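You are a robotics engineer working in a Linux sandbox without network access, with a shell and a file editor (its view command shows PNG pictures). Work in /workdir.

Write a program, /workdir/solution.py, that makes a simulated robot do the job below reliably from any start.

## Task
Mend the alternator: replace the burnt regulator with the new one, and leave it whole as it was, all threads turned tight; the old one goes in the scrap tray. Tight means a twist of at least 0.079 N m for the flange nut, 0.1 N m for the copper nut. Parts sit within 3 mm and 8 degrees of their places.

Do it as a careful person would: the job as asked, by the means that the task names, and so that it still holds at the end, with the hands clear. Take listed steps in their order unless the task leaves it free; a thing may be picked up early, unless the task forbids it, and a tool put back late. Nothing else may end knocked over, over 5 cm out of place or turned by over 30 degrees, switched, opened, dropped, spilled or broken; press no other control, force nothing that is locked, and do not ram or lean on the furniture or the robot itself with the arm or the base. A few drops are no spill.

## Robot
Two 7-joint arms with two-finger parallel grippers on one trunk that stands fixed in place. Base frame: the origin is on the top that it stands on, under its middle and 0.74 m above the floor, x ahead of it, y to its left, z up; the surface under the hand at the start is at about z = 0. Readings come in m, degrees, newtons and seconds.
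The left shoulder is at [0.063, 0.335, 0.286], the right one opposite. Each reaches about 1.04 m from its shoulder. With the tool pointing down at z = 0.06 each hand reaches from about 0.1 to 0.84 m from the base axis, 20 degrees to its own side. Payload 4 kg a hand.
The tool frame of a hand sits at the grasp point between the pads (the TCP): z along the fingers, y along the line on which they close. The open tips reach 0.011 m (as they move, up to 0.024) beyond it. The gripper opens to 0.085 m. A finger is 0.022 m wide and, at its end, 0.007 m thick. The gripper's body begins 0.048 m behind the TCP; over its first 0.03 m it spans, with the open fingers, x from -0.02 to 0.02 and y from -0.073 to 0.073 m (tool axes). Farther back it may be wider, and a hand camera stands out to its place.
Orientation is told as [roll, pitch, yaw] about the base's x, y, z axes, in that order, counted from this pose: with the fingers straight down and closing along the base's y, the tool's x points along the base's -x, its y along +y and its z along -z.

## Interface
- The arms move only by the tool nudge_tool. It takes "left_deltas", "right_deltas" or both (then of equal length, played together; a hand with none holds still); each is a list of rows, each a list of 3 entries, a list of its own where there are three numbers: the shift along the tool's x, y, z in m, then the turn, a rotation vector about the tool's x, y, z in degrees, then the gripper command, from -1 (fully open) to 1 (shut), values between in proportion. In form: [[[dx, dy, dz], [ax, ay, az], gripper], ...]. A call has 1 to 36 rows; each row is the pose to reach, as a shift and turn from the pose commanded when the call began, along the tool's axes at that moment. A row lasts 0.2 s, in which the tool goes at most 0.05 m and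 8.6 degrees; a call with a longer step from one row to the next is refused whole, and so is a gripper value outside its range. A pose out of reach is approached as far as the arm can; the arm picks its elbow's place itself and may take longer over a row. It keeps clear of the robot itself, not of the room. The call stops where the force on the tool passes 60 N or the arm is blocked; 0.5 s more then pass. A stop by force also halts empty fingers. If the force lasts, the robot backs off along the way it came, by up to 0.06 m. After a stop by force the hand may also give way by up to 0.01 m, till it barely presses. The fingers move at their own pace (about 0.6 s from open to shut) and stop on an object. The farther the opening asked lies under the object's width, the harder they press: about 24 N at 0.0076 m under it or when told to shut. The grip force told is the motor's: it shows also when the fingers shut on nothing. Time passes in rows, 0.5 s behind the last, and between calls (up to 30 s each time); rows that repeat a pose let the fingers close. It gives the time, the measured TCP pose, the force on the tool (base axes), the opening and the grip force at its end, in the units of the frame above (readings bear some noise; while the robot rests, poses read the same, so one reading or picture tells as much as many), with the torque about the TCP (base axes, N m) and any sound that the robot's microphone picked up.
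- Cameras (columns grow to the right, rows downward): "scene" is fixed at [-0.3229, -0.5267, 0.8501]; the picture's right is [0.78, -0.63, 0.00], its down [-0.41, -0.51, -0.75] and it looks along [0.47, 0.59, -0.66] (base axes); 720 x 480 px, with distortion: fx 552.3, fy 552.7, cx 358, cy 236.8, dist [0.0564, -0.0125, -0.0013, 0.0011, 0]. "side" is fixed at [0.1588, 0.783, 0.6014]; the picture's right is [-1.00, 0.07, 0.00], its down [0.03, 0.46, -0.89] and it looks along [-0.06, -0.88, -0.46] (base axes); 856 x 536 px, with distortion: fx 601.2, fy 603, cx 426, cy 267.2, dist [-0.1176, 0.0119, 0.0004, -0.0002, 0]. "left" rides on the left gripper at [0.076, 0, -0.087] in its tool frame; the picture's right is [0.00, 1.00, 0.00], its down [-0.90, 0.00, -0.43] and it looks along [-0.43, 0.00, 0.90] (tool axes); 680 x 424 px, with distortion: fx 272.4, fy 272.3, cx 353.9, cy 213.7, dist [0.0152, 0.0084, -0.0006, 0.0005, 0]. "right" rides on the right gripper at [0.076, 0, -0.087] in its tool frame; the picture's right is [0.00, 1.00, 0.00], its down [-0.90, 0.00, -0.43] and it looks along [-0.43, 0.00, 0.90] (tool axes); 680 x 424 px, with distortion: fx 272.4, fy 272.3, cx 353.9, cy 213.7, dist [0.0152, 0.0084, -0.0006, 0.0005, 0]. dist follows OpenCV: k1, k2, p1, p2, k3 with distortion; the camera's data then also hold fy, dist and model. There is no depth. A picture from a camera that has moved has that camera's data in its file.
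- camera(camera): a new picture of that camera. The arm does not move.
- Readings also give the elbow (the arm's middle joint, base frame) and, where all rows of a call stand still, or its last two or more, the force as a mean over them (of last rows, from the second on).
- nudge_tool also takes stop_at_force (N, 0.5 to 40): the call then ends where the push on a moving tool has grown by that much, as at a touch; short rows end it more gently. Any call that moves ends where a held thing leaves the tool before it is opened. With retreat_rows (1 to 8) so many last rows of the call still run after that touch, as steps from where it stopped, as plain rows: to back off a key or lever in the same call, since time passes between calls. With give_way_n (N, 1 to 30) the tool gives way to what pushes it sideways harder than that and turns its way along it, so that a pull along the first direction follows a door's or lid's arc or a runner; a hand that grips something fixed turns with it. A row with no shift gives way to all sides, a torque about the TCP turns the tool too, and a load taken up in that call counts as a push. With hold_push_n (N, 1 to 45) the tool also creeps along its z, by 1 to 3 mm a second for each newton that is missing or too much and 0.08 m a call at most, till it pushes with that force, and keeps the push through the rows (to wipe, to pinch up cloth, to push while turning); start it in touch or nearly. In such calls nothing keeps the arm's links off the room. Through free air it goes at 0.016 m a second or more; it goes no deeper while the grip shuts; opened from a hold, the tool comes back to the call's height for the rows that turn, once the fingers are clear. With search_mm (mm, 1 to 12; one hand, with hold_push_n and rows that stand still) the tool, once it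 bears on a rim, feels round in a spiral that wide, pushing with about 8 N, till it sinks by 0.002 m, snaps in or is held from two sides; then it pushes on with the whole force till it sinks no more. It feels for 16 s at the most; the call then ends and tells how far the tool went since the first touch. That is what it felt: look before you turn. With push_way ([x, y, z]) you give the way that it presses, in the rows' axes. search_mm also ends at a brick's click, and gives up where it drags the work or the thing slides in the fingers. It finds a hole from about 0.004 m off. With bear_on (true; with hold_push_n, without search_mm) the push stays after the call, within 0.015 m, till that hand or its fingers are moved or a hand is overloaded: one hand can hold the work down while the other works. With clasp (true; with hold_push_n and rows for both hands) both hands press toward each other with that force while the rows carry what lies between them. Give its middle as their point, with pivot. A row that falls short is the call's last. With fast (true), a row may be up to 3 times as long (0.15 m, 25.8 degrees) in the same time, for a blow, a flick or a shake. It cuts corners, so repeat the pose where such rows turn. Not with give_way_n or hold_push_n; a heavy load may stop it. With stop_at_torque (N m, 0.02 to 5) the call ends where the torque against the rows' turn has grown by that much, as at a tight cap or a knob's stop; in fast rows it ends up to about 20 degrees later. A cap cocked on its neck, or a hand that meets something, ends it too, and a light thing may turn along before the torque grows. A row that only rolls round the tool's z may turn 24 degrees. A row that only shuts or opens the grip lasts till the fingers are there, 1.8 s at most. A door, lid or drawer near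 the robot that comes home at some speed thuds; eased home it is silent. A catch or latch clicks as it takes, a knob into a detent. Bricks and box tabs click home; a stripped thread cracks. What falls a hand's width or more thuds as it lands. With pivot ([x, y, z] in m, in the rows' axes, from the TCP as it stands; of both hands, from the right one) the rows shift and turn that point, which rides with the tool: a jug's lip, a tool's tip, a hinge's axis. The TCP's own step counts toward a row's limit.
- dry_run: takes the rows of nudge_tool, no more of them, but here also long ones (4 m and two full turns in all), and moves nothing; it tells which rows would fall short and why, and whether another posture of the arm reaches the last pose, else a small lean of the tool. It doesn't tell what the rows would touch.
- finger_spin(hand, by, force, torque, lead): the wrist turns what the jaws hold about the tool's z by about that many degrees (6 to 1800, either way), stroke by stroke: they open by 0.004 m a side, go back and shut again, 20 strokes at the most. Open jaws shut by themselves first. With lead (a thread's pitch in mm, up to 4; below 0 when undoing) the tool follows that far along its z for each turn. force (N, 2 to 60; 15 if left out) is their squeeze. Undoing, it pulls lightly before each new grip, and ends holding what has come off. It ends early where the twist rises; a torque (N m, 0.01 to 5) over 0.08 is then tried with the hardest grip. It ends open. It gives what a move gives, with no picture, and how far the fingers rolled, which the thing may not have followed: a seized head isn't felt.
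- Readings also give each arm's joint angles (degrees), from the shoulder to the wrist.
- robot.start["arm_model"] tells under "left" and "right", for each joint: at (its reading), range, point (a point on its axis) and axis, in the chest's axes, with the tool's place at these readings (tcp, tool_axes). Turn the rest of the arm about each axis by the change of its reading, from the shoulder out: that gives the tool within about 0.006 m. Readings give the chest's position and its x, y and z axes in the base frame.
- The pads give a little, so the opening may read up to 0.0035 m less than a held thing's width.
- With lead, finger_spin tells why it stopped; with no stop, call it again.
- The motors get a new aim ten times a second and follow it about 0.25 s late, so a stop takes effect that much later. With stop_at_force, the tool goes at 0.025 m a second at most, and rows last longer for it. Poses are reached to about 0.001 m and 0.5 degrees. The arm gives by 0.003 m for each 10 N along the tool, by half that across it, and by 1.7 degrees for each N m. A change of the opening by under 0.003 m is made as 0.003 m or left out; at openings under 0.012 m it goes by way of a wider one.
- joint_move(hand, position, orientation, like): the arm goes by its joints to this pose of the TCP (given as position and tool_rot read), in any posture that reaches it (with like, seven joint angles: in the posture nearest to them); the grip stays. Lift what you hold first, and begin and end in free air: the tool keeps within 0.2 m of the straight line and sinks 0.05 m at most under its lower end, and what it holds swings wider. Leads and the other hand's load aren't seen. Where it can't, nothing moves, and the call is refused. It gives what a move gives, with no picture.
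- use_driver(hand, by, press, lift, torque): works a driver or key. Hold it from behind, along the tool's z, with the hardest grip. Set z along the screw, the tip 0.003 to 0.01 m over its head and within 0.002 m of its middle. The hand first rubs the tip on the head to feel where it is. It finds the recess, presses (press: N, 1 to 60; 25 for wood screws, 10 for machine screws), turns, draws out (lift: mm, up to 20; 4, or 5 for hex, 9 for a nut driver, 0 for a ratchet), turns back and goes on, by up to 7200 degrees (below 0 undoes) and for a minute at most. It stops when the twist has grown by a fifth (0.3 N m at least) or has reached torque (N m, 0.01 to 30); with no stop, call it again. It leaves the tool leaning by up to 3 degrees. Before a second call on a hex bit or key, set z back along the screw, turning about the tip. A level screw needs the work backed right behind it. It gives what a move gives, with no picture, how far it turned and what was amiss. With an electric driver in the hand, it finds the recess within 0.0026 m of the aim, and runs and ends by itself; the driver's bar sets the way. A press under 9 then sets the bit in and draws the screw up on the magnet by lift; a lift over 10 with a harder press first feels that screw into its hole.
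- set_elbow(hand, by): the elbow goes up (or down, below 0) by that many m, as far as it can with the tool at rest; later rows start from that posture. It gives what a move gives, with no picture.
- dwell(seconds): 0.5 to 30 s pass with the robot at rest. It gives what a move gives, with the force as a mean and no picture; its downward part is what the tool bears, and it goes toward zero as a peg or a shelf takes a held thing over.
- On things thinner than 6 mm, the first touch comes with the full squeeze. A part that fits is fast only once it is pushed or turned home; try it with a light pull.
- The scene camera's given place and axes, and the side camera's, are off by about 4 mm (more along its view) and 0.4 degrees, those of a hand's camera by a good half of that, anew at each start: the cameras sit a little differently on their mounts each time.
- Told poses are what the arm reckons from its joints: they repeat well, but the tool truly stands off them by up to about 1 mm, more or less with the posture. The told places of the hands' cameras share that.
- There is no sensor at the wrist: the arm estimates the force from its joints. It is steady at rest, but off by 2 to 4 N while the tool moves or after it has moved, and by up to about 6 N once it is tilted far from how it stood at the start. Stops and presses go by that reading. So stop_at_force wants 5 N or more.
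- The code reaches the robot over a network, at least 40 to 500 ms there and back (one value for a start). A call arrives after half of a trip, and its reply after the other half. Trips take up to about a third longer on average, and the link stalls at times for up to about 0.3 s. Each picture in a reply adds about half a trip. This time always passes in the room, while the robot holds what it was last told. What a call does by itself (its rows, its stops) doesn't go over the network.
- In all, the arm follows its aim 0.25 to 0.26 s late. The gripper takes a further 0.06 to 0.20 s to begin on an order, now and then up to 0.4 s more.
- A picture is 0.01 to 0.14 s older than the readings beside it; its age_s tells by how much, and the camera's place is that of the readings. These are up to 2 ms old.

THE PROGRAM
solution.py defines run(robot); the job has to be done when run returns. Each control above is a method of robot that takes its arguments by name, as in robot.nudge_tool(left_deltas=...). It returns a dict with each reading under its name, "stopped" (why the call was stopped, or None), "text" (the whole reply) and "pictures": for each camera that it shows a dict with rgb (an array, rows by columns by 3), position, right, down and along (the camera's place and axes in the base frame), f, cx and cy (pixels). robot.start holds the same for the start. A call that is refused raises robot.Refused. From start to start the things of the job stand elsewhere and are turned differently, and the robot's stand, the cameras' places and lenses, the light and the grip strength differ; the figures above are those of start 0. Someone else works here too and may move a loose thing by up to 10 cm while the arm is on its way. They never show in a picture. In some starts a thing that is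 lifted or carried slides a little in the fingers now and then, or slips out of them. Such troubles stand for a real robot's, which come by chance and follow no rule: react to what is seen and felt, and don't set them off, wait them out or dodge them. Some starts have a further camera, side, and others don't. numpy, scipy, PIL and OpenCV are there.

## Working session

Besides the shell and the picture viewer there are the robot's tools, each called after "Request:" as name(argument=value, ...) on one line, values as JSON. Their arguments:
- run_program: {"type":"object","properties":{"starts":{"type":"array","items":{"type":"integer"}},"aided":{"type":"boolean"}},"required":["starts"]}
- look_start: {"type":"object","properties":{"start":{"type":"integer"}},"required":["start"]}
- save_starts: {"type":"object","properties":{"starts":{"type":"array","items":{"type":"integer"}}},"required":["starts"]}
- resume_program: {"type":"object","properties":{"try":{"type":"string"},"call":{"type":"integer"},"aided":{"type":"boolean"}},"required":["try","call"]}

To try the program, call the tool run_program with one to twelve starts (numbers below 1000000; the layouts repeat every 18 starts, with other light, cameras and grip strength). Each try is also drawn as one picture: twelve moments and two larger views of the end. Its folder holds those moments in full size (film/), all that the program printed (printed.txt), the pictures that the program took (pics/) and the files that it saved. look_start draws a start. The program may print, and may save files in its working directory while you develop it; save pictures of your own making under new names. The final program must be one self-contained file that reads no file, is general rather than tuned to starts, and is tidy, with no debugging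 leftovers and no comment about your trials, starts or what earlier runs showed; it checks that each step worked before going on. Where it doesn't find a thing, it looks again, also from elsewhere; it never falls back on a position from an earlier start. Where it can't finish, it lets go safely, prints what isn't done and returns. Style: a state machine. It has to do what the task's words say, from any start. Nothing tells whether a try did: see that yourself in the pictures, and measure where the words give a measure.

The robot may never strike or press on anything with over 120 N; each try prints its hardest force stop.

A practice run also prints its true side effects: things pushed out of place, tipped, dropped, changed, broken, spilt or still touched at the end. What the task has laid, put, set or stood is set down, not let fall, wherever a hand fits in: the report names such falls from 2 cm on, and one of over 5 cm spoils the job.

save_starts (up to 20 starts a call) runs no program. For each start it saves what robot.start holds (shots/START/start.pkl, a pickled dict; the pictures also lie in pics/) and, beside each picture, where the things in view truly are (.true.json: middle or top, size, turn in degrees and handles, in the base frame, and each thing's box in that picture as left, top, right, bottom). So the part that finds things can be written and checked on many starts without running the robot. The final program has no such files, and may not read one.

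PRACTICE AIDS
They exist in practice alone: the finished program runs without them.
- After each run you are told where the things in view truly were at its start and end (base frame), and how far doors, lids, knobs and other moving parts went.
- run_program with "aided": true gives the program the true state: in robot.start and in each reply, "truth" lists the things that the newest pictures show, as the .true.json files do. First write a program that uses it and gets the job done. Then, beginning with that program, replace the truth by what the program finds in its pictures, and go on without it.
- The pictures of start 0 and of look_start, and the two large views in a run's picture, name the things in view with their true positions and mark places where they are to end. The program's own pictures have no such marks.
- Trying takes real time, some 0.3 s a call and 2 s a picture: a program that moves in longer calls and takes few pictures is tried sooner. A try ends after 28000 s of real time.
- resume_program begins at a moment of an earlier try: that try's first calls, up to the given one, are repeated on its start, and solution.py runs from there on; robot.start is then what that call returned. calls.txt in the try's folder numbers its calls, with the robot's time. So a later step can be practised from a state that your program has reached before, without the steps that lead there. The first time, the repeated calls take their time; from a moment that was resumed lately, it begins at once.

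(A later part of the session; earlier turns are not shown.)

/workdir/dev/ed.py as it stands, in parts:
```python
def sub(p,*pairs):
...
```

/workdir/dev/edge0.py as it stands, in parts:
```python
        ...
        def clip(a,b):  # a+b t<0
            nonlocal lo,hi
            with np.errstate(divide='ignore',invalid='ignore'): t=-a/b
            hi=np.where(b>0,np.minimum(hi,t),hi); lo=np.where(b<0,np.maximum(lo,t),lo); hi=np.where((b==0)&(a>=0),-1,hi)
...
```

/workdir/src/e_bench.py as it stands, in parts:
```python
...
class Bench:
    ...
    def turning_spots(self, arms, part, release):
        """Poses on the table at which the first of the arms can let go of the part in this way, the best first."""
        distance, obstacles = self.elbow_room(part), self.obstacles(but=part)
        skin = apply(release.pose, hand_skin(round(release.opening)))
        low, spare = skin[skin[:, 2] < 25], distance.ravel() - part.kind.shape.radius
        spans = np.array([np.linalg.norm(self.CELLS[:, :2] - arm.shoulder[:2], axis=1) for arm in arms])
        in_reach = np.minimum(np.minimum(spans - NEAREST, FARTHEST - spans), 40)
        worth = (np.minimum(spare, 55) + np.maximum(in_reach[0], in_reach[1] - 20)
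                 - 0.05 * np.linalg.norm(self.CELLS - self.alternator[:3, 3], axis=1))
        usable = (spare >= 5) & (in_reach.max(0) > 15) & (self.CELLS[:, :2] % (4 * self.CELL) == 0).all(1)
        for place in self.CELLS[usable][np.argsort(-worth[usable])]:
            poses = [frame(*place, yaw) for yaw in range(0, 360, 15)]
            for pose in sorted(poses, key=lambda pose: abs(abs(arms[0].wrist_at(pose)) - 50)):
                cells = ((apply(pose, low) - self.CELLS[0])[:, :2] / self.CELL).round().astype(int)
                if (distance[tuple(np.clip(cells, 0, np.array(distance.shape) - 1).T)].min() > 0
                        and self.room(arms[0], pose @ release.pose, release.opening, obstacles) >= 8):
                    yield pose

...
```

```bash
cd /workdir && head -c 29000 src/f_job.py
```

```text
# ---------------------------------------------------------------------------- the job

SURVEY_VIEWS = [frame(x, y, 380, -90) for x, y in ((330, 170), (305, -205), (120, -225), (170, 100))]
MORE_VIEWS = [frame(x, y, 330, -60) for x, y in ((250, -40), (150, -120), (200, 260), (400, 40))]
WORK_AREA = (-50, 560, -380, 380)
STROKE, HOVER = 240, 45
FEELERS = ((0, 0), (1.3, 0), (-1.3, 0), (0, 1.3), (0, -1.3), (2.6, 0), (-2.6, 0))
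MOST_TRIES = 12


class State(enum.Enum):
    (SURVEY, NEXT, TAKE_OFF, PICK_UP, PUT_ASIDE, TURN_OVER, SCRAP, FIT, TIGHTEN,
     SEARCH, BACK_OFF, INSPECT, DONE) = range(13)


class Job:
    """The state machine. Each state is a method that does one step and names the next state."""

    def __init__(self, robot):
        self.left, self.right = Arm(robot, "left"), Arm(robot, "right")
        self.arm = self.right
        self.cover = Part("alternator cover", (COVER,), frame(z=COVER_SEAT))
        self.layers = [
            Part("copper nut", COPPER_NUT_RESTS, frame(*TERMINAL, COVER_TOP + 12)),
            Part("insulating bush", BUSH_RESTS, frame(*TERMINAL, COVER_TOP)),
            *(Part("flange nut", FLANGE_NUT_RESTS, frame(*stud, COVER_TOP)) for stud in STUDS),
            self.cover, Part("slip ring guard", GUARD_RESTS, frame(z=HUB_TOP))]
        self.burnt = Part("burnt regulator", BURNT_RESTS, frame(STUDS[0][0], 0, HUB_TOP))
        self.new = Part("new regulator", NEW_RESTS, self.burnt.seat, Place.UNKNOWN)
        self.bench = Bench([*self.layers, self.burnt, self.new])
        self.part = self.grasp = self.grip = None
        self.felt, self.trims = [], 0

    def run(self):
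        state, visits = State.SURVEY, collections.Counter()
        while state is not State.DONE:
            visits[state, self.part] += 1
            if state in (State.BACK_OFF, State.PICK_UP) and visits[state, self.part] > MOST_TRIES:
                return self.give_up()
            try:
                state = self.step(state)
            except (Trouble, self.arm.robot.Refused) as trouble:
                print(f"{self.part.name if self.part else 'survey'}: {trouble}")
                state = State.BACK_OFF
        print("The alternator is mended.")

    def step(self, state):
        return getattr(self, state.name.lower())()

    # ------------------------------------------------------------------------ states

    def survey(self):
        arm, bench = self.use(self.left), self.bench
        views = [self.view(pose) for pose in SURVEY_VIEWS]
        bench.wall = bench.leaflet = bench.tray = None
        bench.alternator = guess = self.find(views, "alternator", COVER_PATTERN, POST_SOLIDS)
        bench.leaflet = self.find(views, "leaflet", LEAFLET_PATTERN, bench.landmarks())
        bench.wall = self.find(views, "wall", WALL_PATTERN, bench.landmarks(), (450, 800, -5, 5))
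        close = [self.view(arm.with_wrist(at_height(guess, z), wrist) @ frame(x=-15))
                 for z, wrist in ((270, 0), (220, 120), (220, 0), (220, -120))]
        bench.alternator, share = calibrate(close, [views[0], views[3]], guess)
        if share < 0.55:
            raise Trouble("the alternator is not seen well")
        bench.tray = self.find(views, "scrap tray", TRAY_PATTERN, bench.landmarks())
        self.new.pose = self.find(views, "new regulator", REGULATOR_PATTERN, bench.landmarks())
        self.new.place = Place.LOOSE
        bench.bare = bare_table(views, bench.CELLS, bench.landmarks())
        for body in bench.lying():
            bench.bare |= body.gap(bench.CELLS) < 8
        bench.kept_free = [COVER.bodies[0].moved(self.parking(self.cover, COVER.grasps[0]))]
        return State.NEXT

    def next(self):
        if self.burnt.on_top:
            self.part = next(part for part in (*self.layers, self.burnt) if part.on_top)
            return State.TAKE_OFF if self.part.place is Place.SEAT else State.PICK_UP
        if self.burnt.place is not Place.TRAY:
            self.part = self.burnt
            return State.PICK_UP
        for self.part in (self.new, *reversed(self.layers)):
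            if self.part.place is not Place.SEAT:
                return State.PICK_UP
            if self.part.rise is not None:
                return State.TAKE_OFF
        return State.INSPECT

    def take_off(self):
        part = self.part
        self.use(self.left)
        if part.kind.pitch:
            self.unscrew()
        else:
            self.grasp = self.best_grasp(self.left, part.kind.grasps, self.seat(part))
            self.take(self.seat(part))
        self.lift()
        if part.kind.pitch:
            self.trim_camera()
        return self.errand()

    def pick_up(self):
        self.locate()
        self.take(self.part.pose)
        self.lift()
        return self.errand()

    def put_aside(self):
        if self.part is self.cover:
            self.bench.kept_free = []
        pose = self.parking(self.part, self.grasp)
        self.bench.spoilt.append(pose)
        self.set_down(pose, Place.LOOSE)
        self.bench.spoilt.pop()
        return State.NEXT

    def turn_over(self):
        arm, part, kind = self.arm, self.part, self.part.kind
        lean = lean_of(frame(yaw=-yaw_of(self.grip)) @ self.grip)[1]
        hand = motion(turn=(0, max(lean - kind.tilt, -kind.lean), 0))
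        hand = raised(hand, -min(apply(hand @ inverse(self.grip), kind.shape.outline)[:, 2].min(),
                                 apply(hand, hand_skin(round(arm.opening)))[:, 2].min() - 2))
        release = Grasp(hand, self.grasp.width, self.grasp.width + 24, serves=False)
        pose = self.turning_spot(release)
        self.bench.spoilt.append(pose)
        self.travel(raised(pose @ hand, 35))
        arm.feel(pose @ hand, step=5, force=7)
        self.check_hold()
        if arm.pose[2, 3] > hand[2, 3] + 8:
            raise Trouble("something is in the way of turning it over")
        self.bench.spoilt.pop()
        part.pose, part.place = pose, Place.UNKNOWN
        arm.set_jaws(release.opening)
        arm.go(arm.aim @ frame(z=30), step=10)
        self.let_go()
        return State.SEARCH

    def scrap(self):
        self.find_tray()
        middle, obstacles = raised(self.bench.tray, TRAY_FLOOR), self.bench.obstacles()
        poses = [middle @ frame(yaw=yaw) @ frame(x=6) for yaw in range(0, 360, 15)]
        self.set_down(max(poses, key=lambda pose: self.merit(self.arm, pose, self.grasp, obstacles)), Place.TRAY)
        return State.NEXT

    def fit(self):
        arm, part, kind = self.arm, self.part, self.part.kind
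        seat = self.seat(part)
        if kind.round:
            seat = arm.with_wrist(seat, STROKE / 2 if kind.pitch else 0) @ frame(yaw=-yaw_of(self.grip))
        self.travel(raised(seat @ self.grip, kind.travel))
        taken = self.grip
        for feeler in FEELERS:
            self.grip = self.seen_grip(taken)
            goal = raised(seat, kind.thread) @ self.grip @ frame(*feeler)
            arm.go(at_height(goal, self.clear_height()), step=10)
            arm.go(at_height(goal, self.clear_height()))
            arm.feel(raised(goal, -2))
            self.check_hold()
            if arm.pose[2, 3] < goal[2, 3] + (2.8 if kind.pitch else 5):
                break
            arm.go(at_height(arm.aim, self.clear_height()), step=5)
        else:
            raise Trouble("it does not go on")
        part.place, part.pose = Place.SEAT, seat
        if kind.pitch:
            part.rise = kind.thread
            return State.TIGHTEN
        self.let_go()
        self.confirm_seat()
        return State.NEXT

    def tighten(self):
        arm, part, kind = self.arm, self.part, self.part.kind
        while part.rise > 1.3 * kind.pitch:
            self.stroke(-STROKE)
            self.regrip_nut(STROKE if part.rise > 1.3 * kind.pitch else STROKE / 2)
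        for _ in range(5):
            if arm.spin(360, kind.pitch, 0.12):
                break
        part.rise = 0.0
        self.regrip_nut(60 * round(1 - arm.wrist / 60))
        self.find_flats()
        if arm.pose[2, 3] > (self.seat(part) @ self.grasp.pose)[2, 3] + 2.5:
            raise Trouble("it has stuck above its seat")
        self.turn_till_jaws_part()
        self.let_go()
        part.rise = None
        return State.NEXT

    def search(self):
        arm, part, bench = self.use(self.left), self.part, self.bench
        if part.pose[2, 3] > 100 and apart(part.pose, bench.alternator) < 120 and self.find_on_stud():
            return State.NEXT
        spots = [at_height(part.pose, 0) @ frame(*spot) for spot in [(0, 0), *circle(0, 0, 100, 4)]]
        around = [pose for spot in spots if (pose := bench.lookout(arm, spot, 220)) is not None]
        for poses in (around, MORE_VIEWS + SURVEY_VIEWS):
            if any(map(self.recognise, self.likely_places([self.view(pose) for pose in poses]))):
                return State.NEXT
        raise Trouble("it is not to be found")

    def back_off(self):
        part = self.part
        if part is None:
            return State.SURVEY
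        if part.place is Place.HAND:
            if self.holds():
                return State.PUT_ASIDE
            part.pose = self.arm.pose @ inverse(self.grip)
        elif part.place is Place.SEAT:
            part.pose = self.seat(part)
        elif part.place is Place.LOOSE:
            part.misses.append((part.kind, part.pose))
        part.place = Place.UNKNOWN
        self.let_go()
        return State.SEARCH

    def inspect(self):
        self.use(self.left)
        self.part, in_tray = self.burnt, inverse(self.bench.tray) @ self.burnt.pose
        picture = self.find_tray()
        guesses = self.bench.tray @ in_tray, self.bench.tray @ frame(yaw=180) @ in_tray
        if all(sight(picture, self.burnt.kind, guess, (4, 4, 0, 0, 0, 5)) is None for guess in guesses):
            raise Trouble("it is not in the tray")
        self.withdraw()
        return State.DONE

    def give_up(self):
        try:
            if self.part is not None and self.part.place is Place.HAND and self.holds():
                self.put_aside()
            elif self.part is not None:
                self.let_go()
            self.withdraw()
        except (Trouble, self.arm.robot.Refused) as trouble:
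            print(f"Letting go: {trouble}")
        undone = [f"the {part.name} is not " + ("tight" if part.place is Place.SEAT else "in its place")
                  for part in (self.new, *self.layers) if part.place is not Place.SEAT or part.rise is not None]
        if self.burnt.place is not Place.TRAY:
            undone.append("the burnt regulator is not in the scrap tray")
        print("Not done: " + "; ".join(undone))

    # ------------------------------------------------------------------------ looking

    def view(self, pose):
        self.travel(pose)
        return self.arm.look()

    def find(self, views, name, pattern, screens, area=WORK_AREA):
        """Finds a thing by its colours in these pictures, to which more are added if need be."""
        for pose in [None, *MORE_VIEWS, *SURVEY_VIEWS]:
            if pose is not None:
                views.append(self.view(pose))
            found, score = search(views, pattern, area, screens)
            if score > 0.45:
                return found
        raise Trouble(f"the {name} is not to be seen")

    def find_tray(self):
        bench, (x, y) = self.bench, self.bench.tray[:2, 3]
        views = [self.view(bench.lookout(self.arm, bench.tray, 200))]
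        area = (x - 120, x + 120, y - 120, y + 120)
        bench.tray = self.find(views, "scrap tray", TRAY_PATTERN, bench.on_alternator(ALTERNATOR_SOLIDS), area)
        return views[-1]

    def locate(self):
        """Brings a hand over the loose part, and follows it if it has been moved."""
        part = self.part
        for _ in range(4):
            way = self.way_to_take()
            if way is None:
                raise Trouble("no hand can get at it")
            self.use(way[0])
            self.grasp = way[1]
            self.travel(raised(part.pose @ self.grasp.pose, HOVER), self.grasp.opening)
            slack = (3, 3, 0, 0, 0, 8) if abs(lean_of(part.pose)).max() < 0.01 else (2, 2, 2, 3, 3, 4)
            before, least = part.pose, 0.65 if part.kind.tilt else 0.85
            pose = sight(self.arm.look(), part.kind, before, slack, least=least)
            if pose is None:
                raise Trouble("it is not where it was")
            part.pose = pose
            if apart(pose, before) < 4 and angle_of(inverse(before) @ pose) < 8:
                return
        raise Trouble("it is not seen clearly")

    def seen_grip(self, taken):
        """How the part sits in the fingers, in which it may have turned or slid down since it was taken."""
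        self.check_hold()
        kind, picture = self.part.kind, self.arm.look()
        pads, expected = picture.hand @ frame(z=-18), picture.hand @ inverse(taken)
        for down in (1.5, 0.1):
            slack = (1.5, 0.2, down, 0, 0, 0) if kind.round else (1.5, 0.3, down, 2, 4, 4)
            pose = sight(picture, kind, expected, slack, pads)
            if pose is not None and (pose @ inverse(expected) @ pads)[2, 3] < pads[2, 3] + 0.8:
                return inverse(pose) @ picture.hand
        return taken

    def trim_camera(self):
        """Mends the camera's place by a nut that is known to be in the middle of the fingers."""
        arm, picture = self.arm, self.arm.look()
        pose = sight(picture, self.part.kind, picture.hand @ inverse(self.grip), (1, 1, 0, 0, 0, 0))
        if pose is not None and apart(pose, picture.hand) < 2.5:
            self.trims += 1
            shift = -(inverse(picture.hand) @ pose)[:2, 3] / self.trims
            arm.mount_error = inverse(arm.mount) @ frame(*shift) @ arm.mount @ arm.mount_error

    def confirm_seat(self):
        part = self.part
        slack = (0.4, 0.4, 2.5, 0, 0, 0) if part.kind.round else (0.7, 0.7, 2, 2, 2, 4)
        pose = sight(self.arm.look(), part.kind, self.seat(part), slack)
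        if pose is None or not self.sits(pose):
            raise Trouble("it does not sit in its place")

    def sits(self, pose):
        """Whether the part is seen in its seat. A picture tells a small part's height only roughly."""
        kind, miss = self.part.kind, inverse(self.seat(self.part)) @ pose
        return (np.linalg.norm(miss[:2, 3]) < 3 and abs(miss[2, 3]) < (3 if kind.shape.radius > 30 else 7)
                and (kind.round or abs(yaw_of(miss)) < 5 and angle_of(miss) < 7))

    def find_on_stud(self):
        """Looks whether the lost part is in its seat, or on the way down to it."""
        part, kind, seat = self.part, self.part.rests[0], self.seat(self.part)
        picture = self.view(self.bench.lookout(self.arm, seat, kind.grasps[0].pose[2, 3] + HOVER))
        slack = (0.5, 0.5, 4, 0, 0, 0) if kind.round else (1.5, 1.5, 5, 4, 4, 6)
        pose = sight(picture, kind, raised(seat, 5), slack, least=1.35 if kind is GUARD else 1.1)
        if pose is None or part.missed(kind, pose) >= 2:
            return False
        part.kind = kind
        if kind.pitch:
            part.rise = np.clip(pose[2, 3] - seat[2, 3] - 0.5, 0, kind.thread)
        part.pose, part.place = pose, Place.SEAT if kind.pitch or self.sits(pose) else Place.LOOSE
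        return True

    def likely_places(self, pictures):
        """Where the pictures show something like the lost part; what is new on the table comes first."""
        part, bench, likely = self.part, self.bench, []
        top = COVER_TOP if self.cover.place is Place.SEAT else HUB_TOP
        grounds = [(picture, bench.ground(part, picture.eye, top)) for picture in pictures]
        matches = [(score + 0.2 * bench.was_bare(pose) - apart(pose, part.pose) / 2000, pose)
                   for (picture, places), kind in itertools.product(grounds, part.rests)
                   for score, pose in scan(picture, kind, places) if part.missed(kind, pose) < 2]
        for _, pose in sorted(matches, key=lambda match: -match[0]):
            if all(apart(pose, other) > 10 for other in likely):
                likely.append(pose)
        return likely[:6]

    def likely_rests(self, pictures, guess, slack):
        """Score, kind and pose for each way the part may lie, the best first. Lying on a side shows faintly."""
        part, ways = self.part, []
        for kind in part.rests:
            score, pose = rate_in_all(pictures, kind, guess, slack)
            if part.missed(kind, pose) < 2:
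                ways.append((score + 0.2 * bool(kind.tilt and not kind.round) - 0.2 * part.missed(kind, pose), kind, pose))
        return sorted(ways, key=lambda way: -way[0])

    def recognise(self, guess):
        """Looks closely, from up to three sides, whether the lost part lies here, and how."""
        part, bench, pictures, ways = self.part, self.bench, [], []
        slack = (2.5, 2.5, 0, 0, 0, 60) if guess[2, 3] != HUB_TOP else (3, 3, 5, 6, 6, 60)
        for wrists in ((0, 40, -40), (120, 80), (-120, -80)):
            lookout = bench.lookout(self.arm, guess, part.rests[0].grasps[0].pose[2, 3] + HOVER, wrists)
            if lookout is not None:
                pictures.append(self.view(lookout))
                ways = self.likely_rests(pictures, guess, slack)
                if not ways or ways[0][0] < 0.7 or ways[0][0] > max([1.1] + [way[0] for way in ways[1:]]) + 0.25:
                    break
        if not ways:
            return False
        score, kind, pose = ways[0]
        if score < (0.85 if bench.was_bare(pose) else 1.15) or not bench.vacant(part, pose[None, :3, 3], 0):
            return False
        part.kind, part.pose, part.place = kind, pose, Place.LOOSE
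        in_tray = TRAY_SOLID.moved(bench.tray).gap(apply(pose, kind.skin) + (0, 0, 1)).max() < 0
        if part is self.burnt and in_tray and self.way_to_take() is None:
            part.place = Place.TRAY
        return True

    # ------------------------------------------------------------------------ handling

    def seat(self, part):
        return self.bench.alternator @ part.seat

    def clear_height(self):
        """The hand's height at which what it holds is clear of the studs."""
        return (self.seat(self.part) @ self.grip)[2, 3] + self.part.kind.travel

    def errand(self):
        """What is to be done with the part in the hand."""
        if self.part is self.burnt:
            return State.SCRAP if self.arm is self.left else State.PUT_ASIDE
        if not self.grasp.serves or self.arm is self.right:
            return State.PUT_ASIDE
        if self.part.kind.tilt:
            return State.TURN_OVER
        return State.PUT_ASIDE if self.burnt.on_top else State.FIT

    def travel(self, goal, jaws=None):
        """Goes to a pose by a clear way, with what the hand holds."""
        arm, laden = self.arm, self.part is not None and self.part.place is Place.HAND
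        if goal is None:
            raise Trouble("the arm cannot get there")
        load = [apply(inverse(self.grip), self.part.kind.skin)] if laden else []
        arm.jaws = arm.jaws if jaws is None else jaws
        arm.unwind_wrist()
        for _ in range(2):
            if arm.twisted:
                self.move(arm.with_wrist(frame(280, 130 * arm.sign, 400), arm.wrist), load)
                arm.untwist(arm.wrist_at(goal))
            self.move(goal, load)
            if not arm.twisted:
                break
        if laden:
            self.check_hold()

    def move(self, goal, load):
        arm = self.arm
        for elbow in (0, 80, -80):
            if elbow:
                arm.shift_elbow(elbow)
            if poses := self.bench.way(arm, goal, load):
                if not arm.play(poses):
                    raise Trouble(f"the arm has not got there ({arm.stopped})")
                return
        raise Trouble("there is no clear way for the arm")

    def withdraw(self):
        self.travel(self.arm.with_wrist(frame(300, 520 * self.arm.sign, 420), -35 * self.arm.sign), WIDE)

    def use(self, arm):
        """Lets this arm do the work, with the other out of its way."""
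        if arm is not self.arm:
            self.withdraw()
            self.arm = arm
        return arm

    def holds(self):
        return self.arm.jaws == SHUT and self.arm.opening > self.grasp.width - 3

    def check_hold(self):
        if not self.holds():
            raise Trouble("it has slipped out of the fingers")

    def merit(self, arm, pose, grasp, obstacles):
        """How good it is to hold a part so at this pose; below zero it cannot be done."""
        hand = pose @ grasp.pose
        room = self.bench.room(arm, hand, grasp.opening, obstacles)
        return -1 if room < 1.5 else 4 + min(room, 12) - abs(arm.wrist_at(hand)) / 50

    def best_grasp(self, arm, grasps, pose):
        """The best of these grasps for the part at this pose, or None."""
        part, bench = self.part, self.bench
        obstacles = bench.obstacles(but=part, alternator=not part.on_top)
        if part.on_top and part.rests[0].round and apart(pose, self.seat(part)) > 5:
            obstacles += bench.on_alternator(TOP_SOLIDS)
        round_seat = bench.landmarks(alternator=False)

        def worth(grasp):
            here = self.merit(arm, pose, grasp, obstacles)
            if here < 0 or not grasp.serves or arm is self.right:
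                return here
            there = 0 if part.kind.round or part.kind.tilt else self.merit(arm, self.seat(part), grasp, round_seat)
            return 20 + here + 2 * there if there >= 0 else -1

        best = max(grasps, key=worth)
        return best if worth(best) >= 0 else None

    def way_to_take(self):
        """With which arm and grasp the loose part can be taken up, or None."""
        plain = self.part.kind.grasps
        cramped = [[grasp.cramped(lean) for grasp in plain for lean in {-by, by}] for by in (0, 15, 30, 45)]
        for grasps, arm in itertools.product((plain, *cramped), (self.left, self.right)):
            if grasp := self.best_grasp(arm, grasps, self.part.pose):
                return arm, grasp
        return None

    def turning_spot(self, release):
        arm = self.left
        for pose in itertools.islice(self.bench.turning_spots((arm, self.right), self.part, release), 150):
            if arm.can_follow(arm.lines([arm.aim, at_height(arm.aim, 200), raised(pose @ release.pose, 170),
                                         pose @ release.pose])):
                return pose
        raise Trouble("there is no room to turn it over")

    def parking(self, part, grasp):
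        """A pose on the table at which the part can be set down and taken up again."""
        obstacles = self.bench.obstacles(but=part)
        again = grasp if grasp.serves else part.kind.grasps[0]
        near = part.pose if part is self.new else self.seat(part)
        for least in (12, 6):
            for poses in self.bench.spots(self.left, part, near):
                merits = [min(self.merit(arm, pose, one, obstacles)
                              for arm, one in {(self.arm, grasp), (self.left, again)}) for pose in poses]
                if max(merits) >= least:
                    return poses[np.argmax(merits)]
        raise Trouble("there is no room for it on the table")

    def take(self, pose):
        """Comes down on the part at this pose and shuts the fingers on it."""
        arm, part, grasp = self.arm, self.part, self.grasp
        hand = pose @ grasp.pose
        self.travel(raised(hand, 30), grasp.opening)
        if not arm.feel(hand, step=5):
            raise Trouble("the fingers have met something")
        arm.set_jaws(SHUT)
        if part.kind.pitch:
            self.find_flats()
        if abs(arm.opening - grasp.width) > 2:
            raise Trouble("the fingers have not taken it")
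        part.misses.clear()
        x, _, z = (inverse(hand) @ arm.pose)[:3, 3]
        self.grip = grasp.pose @ frame(x, 0, z)

    def lift(self):
        """Lifts the part in the fingers clear of what it is on."""
        arm, part, start = self.arm, self.part, self.arm.aim
        height = max(self.clear_height(), start[2, 3] + 5) if part.on_top else start[2, 3] + 20
        part.place, part.rise = Place.HAND, None
        lifted = arm.feel(at_height(start, height), step=5, force=15)
        self.check_hold()
        if not lifted:
            arm.feel(start)
            self.let_go()
            raise Trouble("it does not come off")

    def set_down(self, pose, place):
        arm, part = self.arm, self.part
        hand = pose @ self.grip
        self.travel(raised(hand, 35))
        arm.feel(raised(hand, -1), step=5, force=7)
        self.check_hold()
        if arm.pose[2, 3] > hand[2, 3] + 10:
            raise Trouble("something is in the way of setting it down")
        held = arm.pose @ inverse(self.grip)
        part.pose, part.place = frame(*held[:2, 3], pose[2, 3], yaw_of(held)), place
        self.let_go()
        seen = sight(arm.look(), part.kind, part.pose, (2, 2, 0, 0, 0, 4))
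        if seen is None:
            raise Trouble("it does not lie where it was set down")
        part.pose = seen

    def let_go(self):
        arm = self.arm
        arm.set_jaws(max(self.grasp.opening if self.grasp else WIDE, arm.jaws))
        arm.go(arm.under_ceiling(raised(arm.aim, HOVER)), step=15)

    # ------------------------------------------------------------------------ nuts

    def nut_pose(self):
        return raised(self.seat(self.part), self.part.rise or 0)

    def regrip_nut(self, turn):
        place = (self.nut_pose() @ self.grasp.pose)[:3, 3]
        if not self.arm.regrip(turn, self.grasp.opening, frame(*place, yaw_of(self.arm.aim))):
            raise Trouble(f"the wrist has been stopped ({self.arm.stopped})")
        self.check_hold()

    def feel_stud(self):
        """Mends the alternator's place by where the jaws are drawn when they hold a nut on its stud."""
        across, middle = self.arm.pose[:2, 1], self.bench.alternator[:2, 3]
        self.felt.append((across, across @ (self.arm.pose[:2, 3] - self.seat(self.part)[:2, 3] + middle)))
        ways, places = map(np.array, zip(*self.felt))
        middle += np.linalg.solve(ways.T @ ways + 0.5 * np.eye(2), ways.T @ (places - ways @ middle))

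    def find_flats(self):
        """Regrips until the jaws lie on two flats."""
        arm, grasp = self.arm, self.grasp
        turn = math.copysign(17, -arm.wrist_at(arm.aim))
        for _ in range(6):
            if arm.opening < grasp.width + 0.55:
                return
            if arm.opening > 1.16 * grasp.width + 0.6:
                arm.set_jaws(grasp.opening)
                arm.go(raised(arm.aim, 1.5), touching=True)
                arm.set_jaws(SHUT)
            else:
                arm.regrip(turn, grasp.opening)
        raise Trouble("the jaws do not find its flats")

    def stroke(self, turn):
        part = self.part
        rise = min((part.rise or 0) + part.kind.pitch * turn / 360, part.kind.thread + 0.7)
        if not self.arm.roll(turn, rise - (part.rise or 0)):
            raise Trouble(f"the turn has been stopped ({self.arm.stopped})")
        part.rise = rise

    def turn_till_jaws_part(self):
        """Turns on until the nut's corners force the jaws apart, which takes more than the twist asked."""
        flats = self.arm.opening
        for _ in range(24):
            self.arm.roll(-5)
            flats = min(flats, self.arm.opening)
            if self.arm.opening > flats + 0.65:
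                return
        raise Trouble("it does not get tight")

    def comes_free(self):
        """Tries with a light pull whether the nut is off its thread."""
        arm, before = self.arm, self.arm.aim
        height = arm.pose[2, 3]
        arm.go(raised(before, 3), touching=True)
        if arm.pose[2, 3] > height + 1.6:
            return True
        arm.go(before, touching=True)
        return False

    def unscrew(self):
        arm, part, nut = self.arm, self.part, self.nut_pose()
        self.grasp = min((grasp for grasp in part.kind.grasps if grasp.serves),
                         key=lambda grasp: abs(arm.wrist_at(nut @ grasp.pose) + STROKE / 2))
        self.take(nut)
        self.grip = self.grasp.pose
        for _ in range(16):
            self.stroke(STROKE)
            if part.rise > part.kind.thread - 1.2 * part.kind.pitch and self.comes_free():
                return
            self.feel_stud()
            self.regrip_nut(-STROKE)
            self.feel_stud()
        raise Trouble("it does not come off its thread")


def run(robot):
    Job(robot).run()
```

```bash
cd /workdir && tail -c +29001 src/f_job.py; cat dev/log.py dev/tip.py
```

```text
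# dev logging
import json as _json, pickle as _pickle, time as _time, traceback as _tb
_LOG=open('log.txt','w'); _PICS=[]; _J=[None]
np.set_printoptions(precision=1,suppress=True,linewidth=200)
def log(*a): _print(*a,file=_LOG,flush=True)
_print=print
def print(*a): log('PRINT',*a)
def P4(p): return np.r_[p[:3,3],yaw_of(p)]
def tpose(t):
    c=1000*np.array(t.get('centre',t.get('top'))); dx={'new regulator':6.4,'burnt regulator':6.4,'slip ring guard':2.5}.get(t['name'],0)
    return frame(c[0],c[1],1000*t.get('foot_top_z',[c[2]/1000])[0],t['yaw']+90)@frame(dx)
def truth_of(r,name,near):
    ts=[t for t in (r.get('truth') or []) if t['name']==name]
    return min(ts,key=lambda t:np.linalg.norm(1000*np.array(t['centre'])-near[:3,3])) if ts else None
class Spy:
    def __init__(s,robot): s.r=robot; s.start=robot.start; s.Refused=robot.Refused; s.last=robot.start; s.n=0; s.clock=0
    def __getattr__(s,name):
        def call(**kw):
            r=getattr(s.r,name)(**kw); s.n+=1; j=_J[0]; s.clock=r.get('clock',s.clock)
            if name!='dry_run': s.last=r
            if name=='set_elbow': log('NOTE elbow',kw)
            if name in('nudge_tool','finger_spin','joint_move'):
                if name=='joint_move': log('NOTE untwist')
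                h='right' if 'right_deltas' in kw or kw.get('hand')=='right' else 'left'
                pose=motion(1000*np.array(r[h+'_position']),Rotation.from_euler('xyz',r[h+'_tool_rot'],degrees=True).as_rotvec(degrees=True))@frame(yaw=180)
                t=j.part and truth_of(r,j.part.name,pose); x=''
                if t: x='T %s tilt %s'%(P4(inverse(pose)@tpose(t)) if apart(pose,tpose(t))<40 else 'abs %s'%P4(tpose(t)),t['tilt'])
                extra=[l for l in r['text'].split('\n') if any(w in l for w in('sound','heard','rolled','thud','crack','click','short'))]
                log(f"  {s.n} [{r['clock']:.0f}] {h[0]} {len(kw.get(h+'_deltas',[]))} {P4(pose)} w={1000*r[h+'_width']:.1f} gf={r[h+'_grasp_force']} F={r[h+'_contact_force']} Tz={r[h+'_torque'][2]} q={[round(a) for a in r[h+'_joint angles']]} {x} {r['stopped'] or ''} {extra or ''}")
            elif name=='dry_run' and 'every row is in reach' not in r: log('  dry',r['text'][:200])
            return r
        return call
_look=Arm.look
def look(self):
    p=_look(self); j=_J[0]; p.n=self.robot.n
    _PICS.append(dict(n=p.n,side=self.side,hand=p.hand,opening=p.opening,error=self.mount_error,part=j.part and j.part.name,place=j.part and j.part.place.name,state=j.state,
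                      tilt=j.part and j.part.kind.tilt,mount=self.mount,grip=j.grip,pose=j.part and j.part.pose,seat=j.part and j.part.seat,alt=None if j.bench.alternator is None else j.bench.alternator.copy(),leaflet=j.bench.leaflet,tray=j.bench.tray,truth=self.robot.last.get('truth')))
    _pickle.dump(_PICS,open('pics.pkl','wb')); log('  %d pic'%p.n); return p
Arm.look=look
_rate=rate
def rate(picture,kind,guess,*a,**k):
    s,q=_rate(picture,kind,guess,*a,**k); j=_J[0]
    if j.state=='SEARCH': return s,q
    t=truth_of(j.arm.robot.last,j.part.name,guess); x=''
    if t: e=P4(q)-P4(tpose(t)); e[3]=0 if kind.round else wrap(e[3]); x='vs true %s tilt %s'%(e,t['tilt'])
    m=inverse(guess)@q
    log('    sight',j.part.name,getattr(kind,'tilt',0),'%.2f'%s,'vs guess %s'%np.r_[m[:3,3],turn_of(m)],x); return s,q
_lr=Job.likely_rests
def likely_rests(self,pictures,guess,slack):
    W=_lr(self,pictures,guess,slack); t=truth_of(self.arm.robot.last,self.part.name,guess)
    log('    rests',len(pictures),[(k.tilt,round(float(s),2),P4(q).round().tolist()) for s,k,q in W],'bare',self.bench.was_bare(guess),'true',t and ([round(1000*c) for c in t['centre']],t['tilt'])); return W
Job.likely_rests=likely_rests
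_lp=Job.likely_places
def likely_places(self,pictures):
    L=_lp(self,pictures); ts=[([round(1000*c) for c in t['centre']],t['tilt']) for t in self.arm.robot.last.get('truth') or [] if t['name']==self.part.name]
    log('    places',[l[:3,3].round().tolist() for l in L],'true',ts); return L
Job.likely_places=likely_places
_scan=scan
def scan(p,k,places):
    return _scan(p,k,places)
_search=search
def search(pictures,pattern,area,screens=()):
    r=_search(pictures,pattern,area,screens)
    if area[1]-area[0]>50: log('    find',pattern.colour.__name__,len(pictures),P4(r[0]),round(float(r[1]),2))
    return r
_step=Job.step
def step(self,state):
    self.state=state.name
    if state is State.BACK_OFF and self.part: log('NOTE',self.part.place.name,[(t['centre'],t['yaw'],t['tilt']) for t in (self.arm.robot.last.get('truth') or []) if t['name']==self.part.name])
    if state is not State.NEXT: log('STATE',state.name,self.part and self.part.name,self.part and self.part.kind.tilt,'call',self.arm.robot.n,'t',round(self.arm.robot.clock),'cpu',round(_time.process_time()))
    s=_step(self,state)
    if state is State.SURVEY: log('SURVEY',P4(self.bench.alternator),P4(self.bench.leaflet),P4(self.bench.tray),self.new.pose is not None and P4(self.new.pose),self.arm.mount_error[:3,3])
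    return s
Job.step=step
def run(robot):
    j=_J[0]=DevJob(Spy(robot))
    try: j.run()
    except Exception: log(_tb.format_exc()); _print('CRASH',_tb.format_exc()[-300:])
    log('END t',j.arm.robot.clock); _print('end',j.state,j.part and j.part.name,round(j.arm.robot.clock))
DevJob=Job


# dev: let each part fall once with a lean, then leave it to the program
_rng=np.random.default_rng()
class TipJob(Job):
    done=set()
    def tip(self):
        part,arm=self.part,self.arm; self.done.add(part)
        hand=motion((0,0,85 if part.rests[0] is REGULATOR else _rng.uniform(60,90)),(0,-_rng.uniform(75,90),0))
        self.bench.kept_free=[]
        for _ in range(4):
            pose=self.turning_spot(Grasp(hand,self.grasp.width,self.grasp.width+24,False))
            try: self.travel(raised(pose@hand,20)); break
            except Trouble as e:
                log('NOTE tip',e); self.bench.spoilt.append(pose)
                if not self.holds(): raise
        else: raise Trouble('no tip')
        self.bench.spoilt.clear()
        arm.go(pose@hand); arm.set_jaws(self.grasp.width+24); arm.robot.dwell(seconds=1.5)
        t=truth_of(arm.robot.last,part.name,pose); log('TIP',part.name,P4(pose),t and (t['centre'],t['tilt']))
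        part.pose,part.place=pose,Place.UNKNOWN; self.let_go(); return State.SEARCH
    def wants(self): return self.part not in self.done and self.part is not self.cover and self.arm is self.left
    def put_aside(self): return self.tip() if self.wants() else Job.put_aside(self)
    def scrap(self): return self.tip() if self.wants() else Job.scrap(self)
    def fit(self): return self.tip() if self.wants() else Job.fit(self)
DevJob=TipJob
```

```bash
cd /workdir && cat dev/ed.py && python3 - <<'E'
import sys; sys.path.insert(0,'dev')
from ed import sub
sub('src/e_bench.py',("if (distance[tuple(np.clip(cells, 0, np.array(distance.shape) - 1).T)].min() > 0","if (distance[tuple(np.clip(cells, 0, np.array(distance.shape) - 1).T)].all()"))
E
dev/b.sh dev/log.py dev/tip.py; grep -n "all()" src/e_bench.py | head; cat dev/sum.sh dev/l.sh
```

```text
def sub(p,*pairs):
    p='/workdir/'+p; s=open(p).read()
    for a,b in pairs:
        if isinstance(a,tuple):
            i=s.index(a[0]); j=s.index(a[1],i); s=s[:i]+b+s[j:]
        else:
            assert s.count(a)==1,(p,a,s.count(a)); s=s.replace(a,b)
    open(p,'w').write(s)
153:                if (solid.corners.max(0) > low).all() and (solid.corners.min(0) < high).all()] + [30])
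253:                if (distance[tuple(np.clip(cells, 0, np.array(distance.shape) - 1).T)].all()
#!/bin/bash
# sum.sh NNN : notable events of each try
for r in /workdir/runs/$1_*; do echo "== ${r##*_} gf=$(grep -o 'gf=[0-9.]*' $r/log.txt | cut -c4- | sort -n | tail -1) $(grep '^END' $r/log.txt)"; awk '/^STATE/{s=$0} /^(PRINT|MOVED|SEARCH|Traceback|[A-Za-z]*Error|NOTE [A-Z])|thud|crack|left the|slip.* out/{if($0!~/is mended/)print "  " substr(s,7,index(s," t ")-7) " :: " substr($0,1,170)}' $r/log.txt | head -${2:-6}; done
#!/bin/bash
# l.sh RUN from to : compact log between two call numbers
awk -v a=$2 -v b=$3 '/^  [0-9]+ /{n=$1} n>=a&&n<=b&&!/ pic$/' /workdir/runs/$1/log.txt | sed 's/ q=\[[^]]*\]//; s/ Tz=[-0-9.]*//; s/ gf=[0-9.]*//; s/  */ /g; s/\[ /[/g; s/, /,/g' | cut -c1-${4:-170}
```

Request:
run_program(starts=[23,6], aided=true)

```text
start 23: the program ran to its end; ended at 3323 s after 1439 calls; force stops 0; side effects: none; picture: runs/027_start23/film.png
truly, at the start (base frame, m): new regulator middle [0.068, -0.133, 0.012], turned -111.0 degrees; alternator cover middle [0.2, 0.02, 0.153], turned -90.0 degrees; insulating bush middle [0.235, 0.05, 0.167], turned -90.0 degrees; flange nut middle [0.174, 0.06, 0.165], turned -90.0 degrees; flange nut middle [0.174, -0.02, 0.165], turned -90.0 degrees; copper nut middle [0.235, 0.05, 0.177], turned -90.0 degrees; burnt regulator middle [0.167, 0.02, 0.146], turned -90.0 degrees; scrap top [0.22, -0.194, 0.004], turned -73.0 degrees; alternator leaflet middle [0.47, 0.062, 0.133], turned -99.0 degrees; bearing cap middle [0.435, -0.31, 0.01], turned -92.0 degrees; scrap tray middle [0.22, -0.194, 0.015], turned -73.0 degrees
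truly, at the end (base frame, m): new regulator middle [0.168, 0.02, 0.146], turned -90.0 degrees; slip ring guard middle [0.537, -0.203, 0.012], turned -64.0 degrees; alternator cover middle [0.308, 0.248, 0.024], turned -45.0 degrees; insulating bush middle [0.32, 0.172, 0.011], turned 179.0 degrees; flange nut middle [0.191, 0.31, 0.006], turned -140.0 degrees; flange nut middle [0.278, 0.378, 0.006], turned 32.0 degrees; copper nut middle [0.381, 0.281, 0.005], turned 101.0 degrees; burnt regulator middle [0.223, -0.192, 0.016], turned 108.0 degrees; scrap top [0.221, -0.194, 0.004], turned -73.0 degrees; clear lid middle [0.24, -0.545, 0.032], turned -90.0 degrees; camshaft middle [0.268, 0.695, 0.041], turned 0.0 degrees; grey relay middle [0.105, -0.55, 0.026], turned -90.0 degrees; black relay middle [0.105, -0.61, 0.026], turned -90.0 degrees; camshaft rest middle [0.323, 0.695, 0.02], turned 0.0 degrees
end SEARCH slip ring guard 3323

start 6: the program ran to its end; ended at 687 s after 1027 calls; force stops 0; side effects: none; picture: runs/027_start6/film.png
truly, at the start (base frame, m): new regulator middle [0.085, -0.112, 0.012], turned -59.0 degrees; alternator cover middle [0.2, 0.02, 0.153], turned -90.0 degrees; insulating bush middle [0.235, 0.05, 0.167], turned -90.0 degrees; flange nut middle [0.174, 0.06, 0.165], turned -90.0 degrees; flange nut middle [0.174, -0.02, 0.165], turned -90.0 degrees; copper nut middle [0.235, 0.05, 0.177], turned -90.0 degrees; burnt regulator middle [0.167, 0.02, 0.146], turned -90.0 degrees; scrap top [0.23, -0.198, 0.004], turned -89.0 degrees; alternator leaflet middle [0.452, 0.077, 0.133], turned -99.0 degrees; scrap tray middle [0.23, -0.198, 0.015], turned -89.0 degrees
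truly, at the end (base frame, m): new regulator middle [0.085, -0.112, 0.012], turned -59.0 degrees; alternator cover middle [0.2, 0.02, 0.153], turned -90.0 degrees; insulating bush middle [0.235, 0.05, 0.167], turned -90.0 degrees; flange nut middle [0.174, 0.06, 0.165], turned -90.0 degrees; flange nut middle [0.174, -0.02, 0.165], turned -90.0 degrees; copper nut middle [0.024, -0.28, 0.007], turned -35.0 degrees; burnt regulator middle [0.167, 0.02, 0.146], turned -90.0 degrees; scrap top [0.23, -0.198, 0.004], turned -89.0 degrees; clear lid middle [0.24, -0.545, 0.032], turned -90.0 degrees; camshaft middle [0.268, 0.695, 0.041], turned 0.0 degrees; grey relay middle [0.105, -0.55, 0.026], turned -90.0 degrees; black relay middle [0.105, -0.61, 0.026], turned -90.0 degrees; camshaft rest middle [0.323, 0.695, 0.02], turned 0.0 degrees
end SEARCH copper nut 687
```

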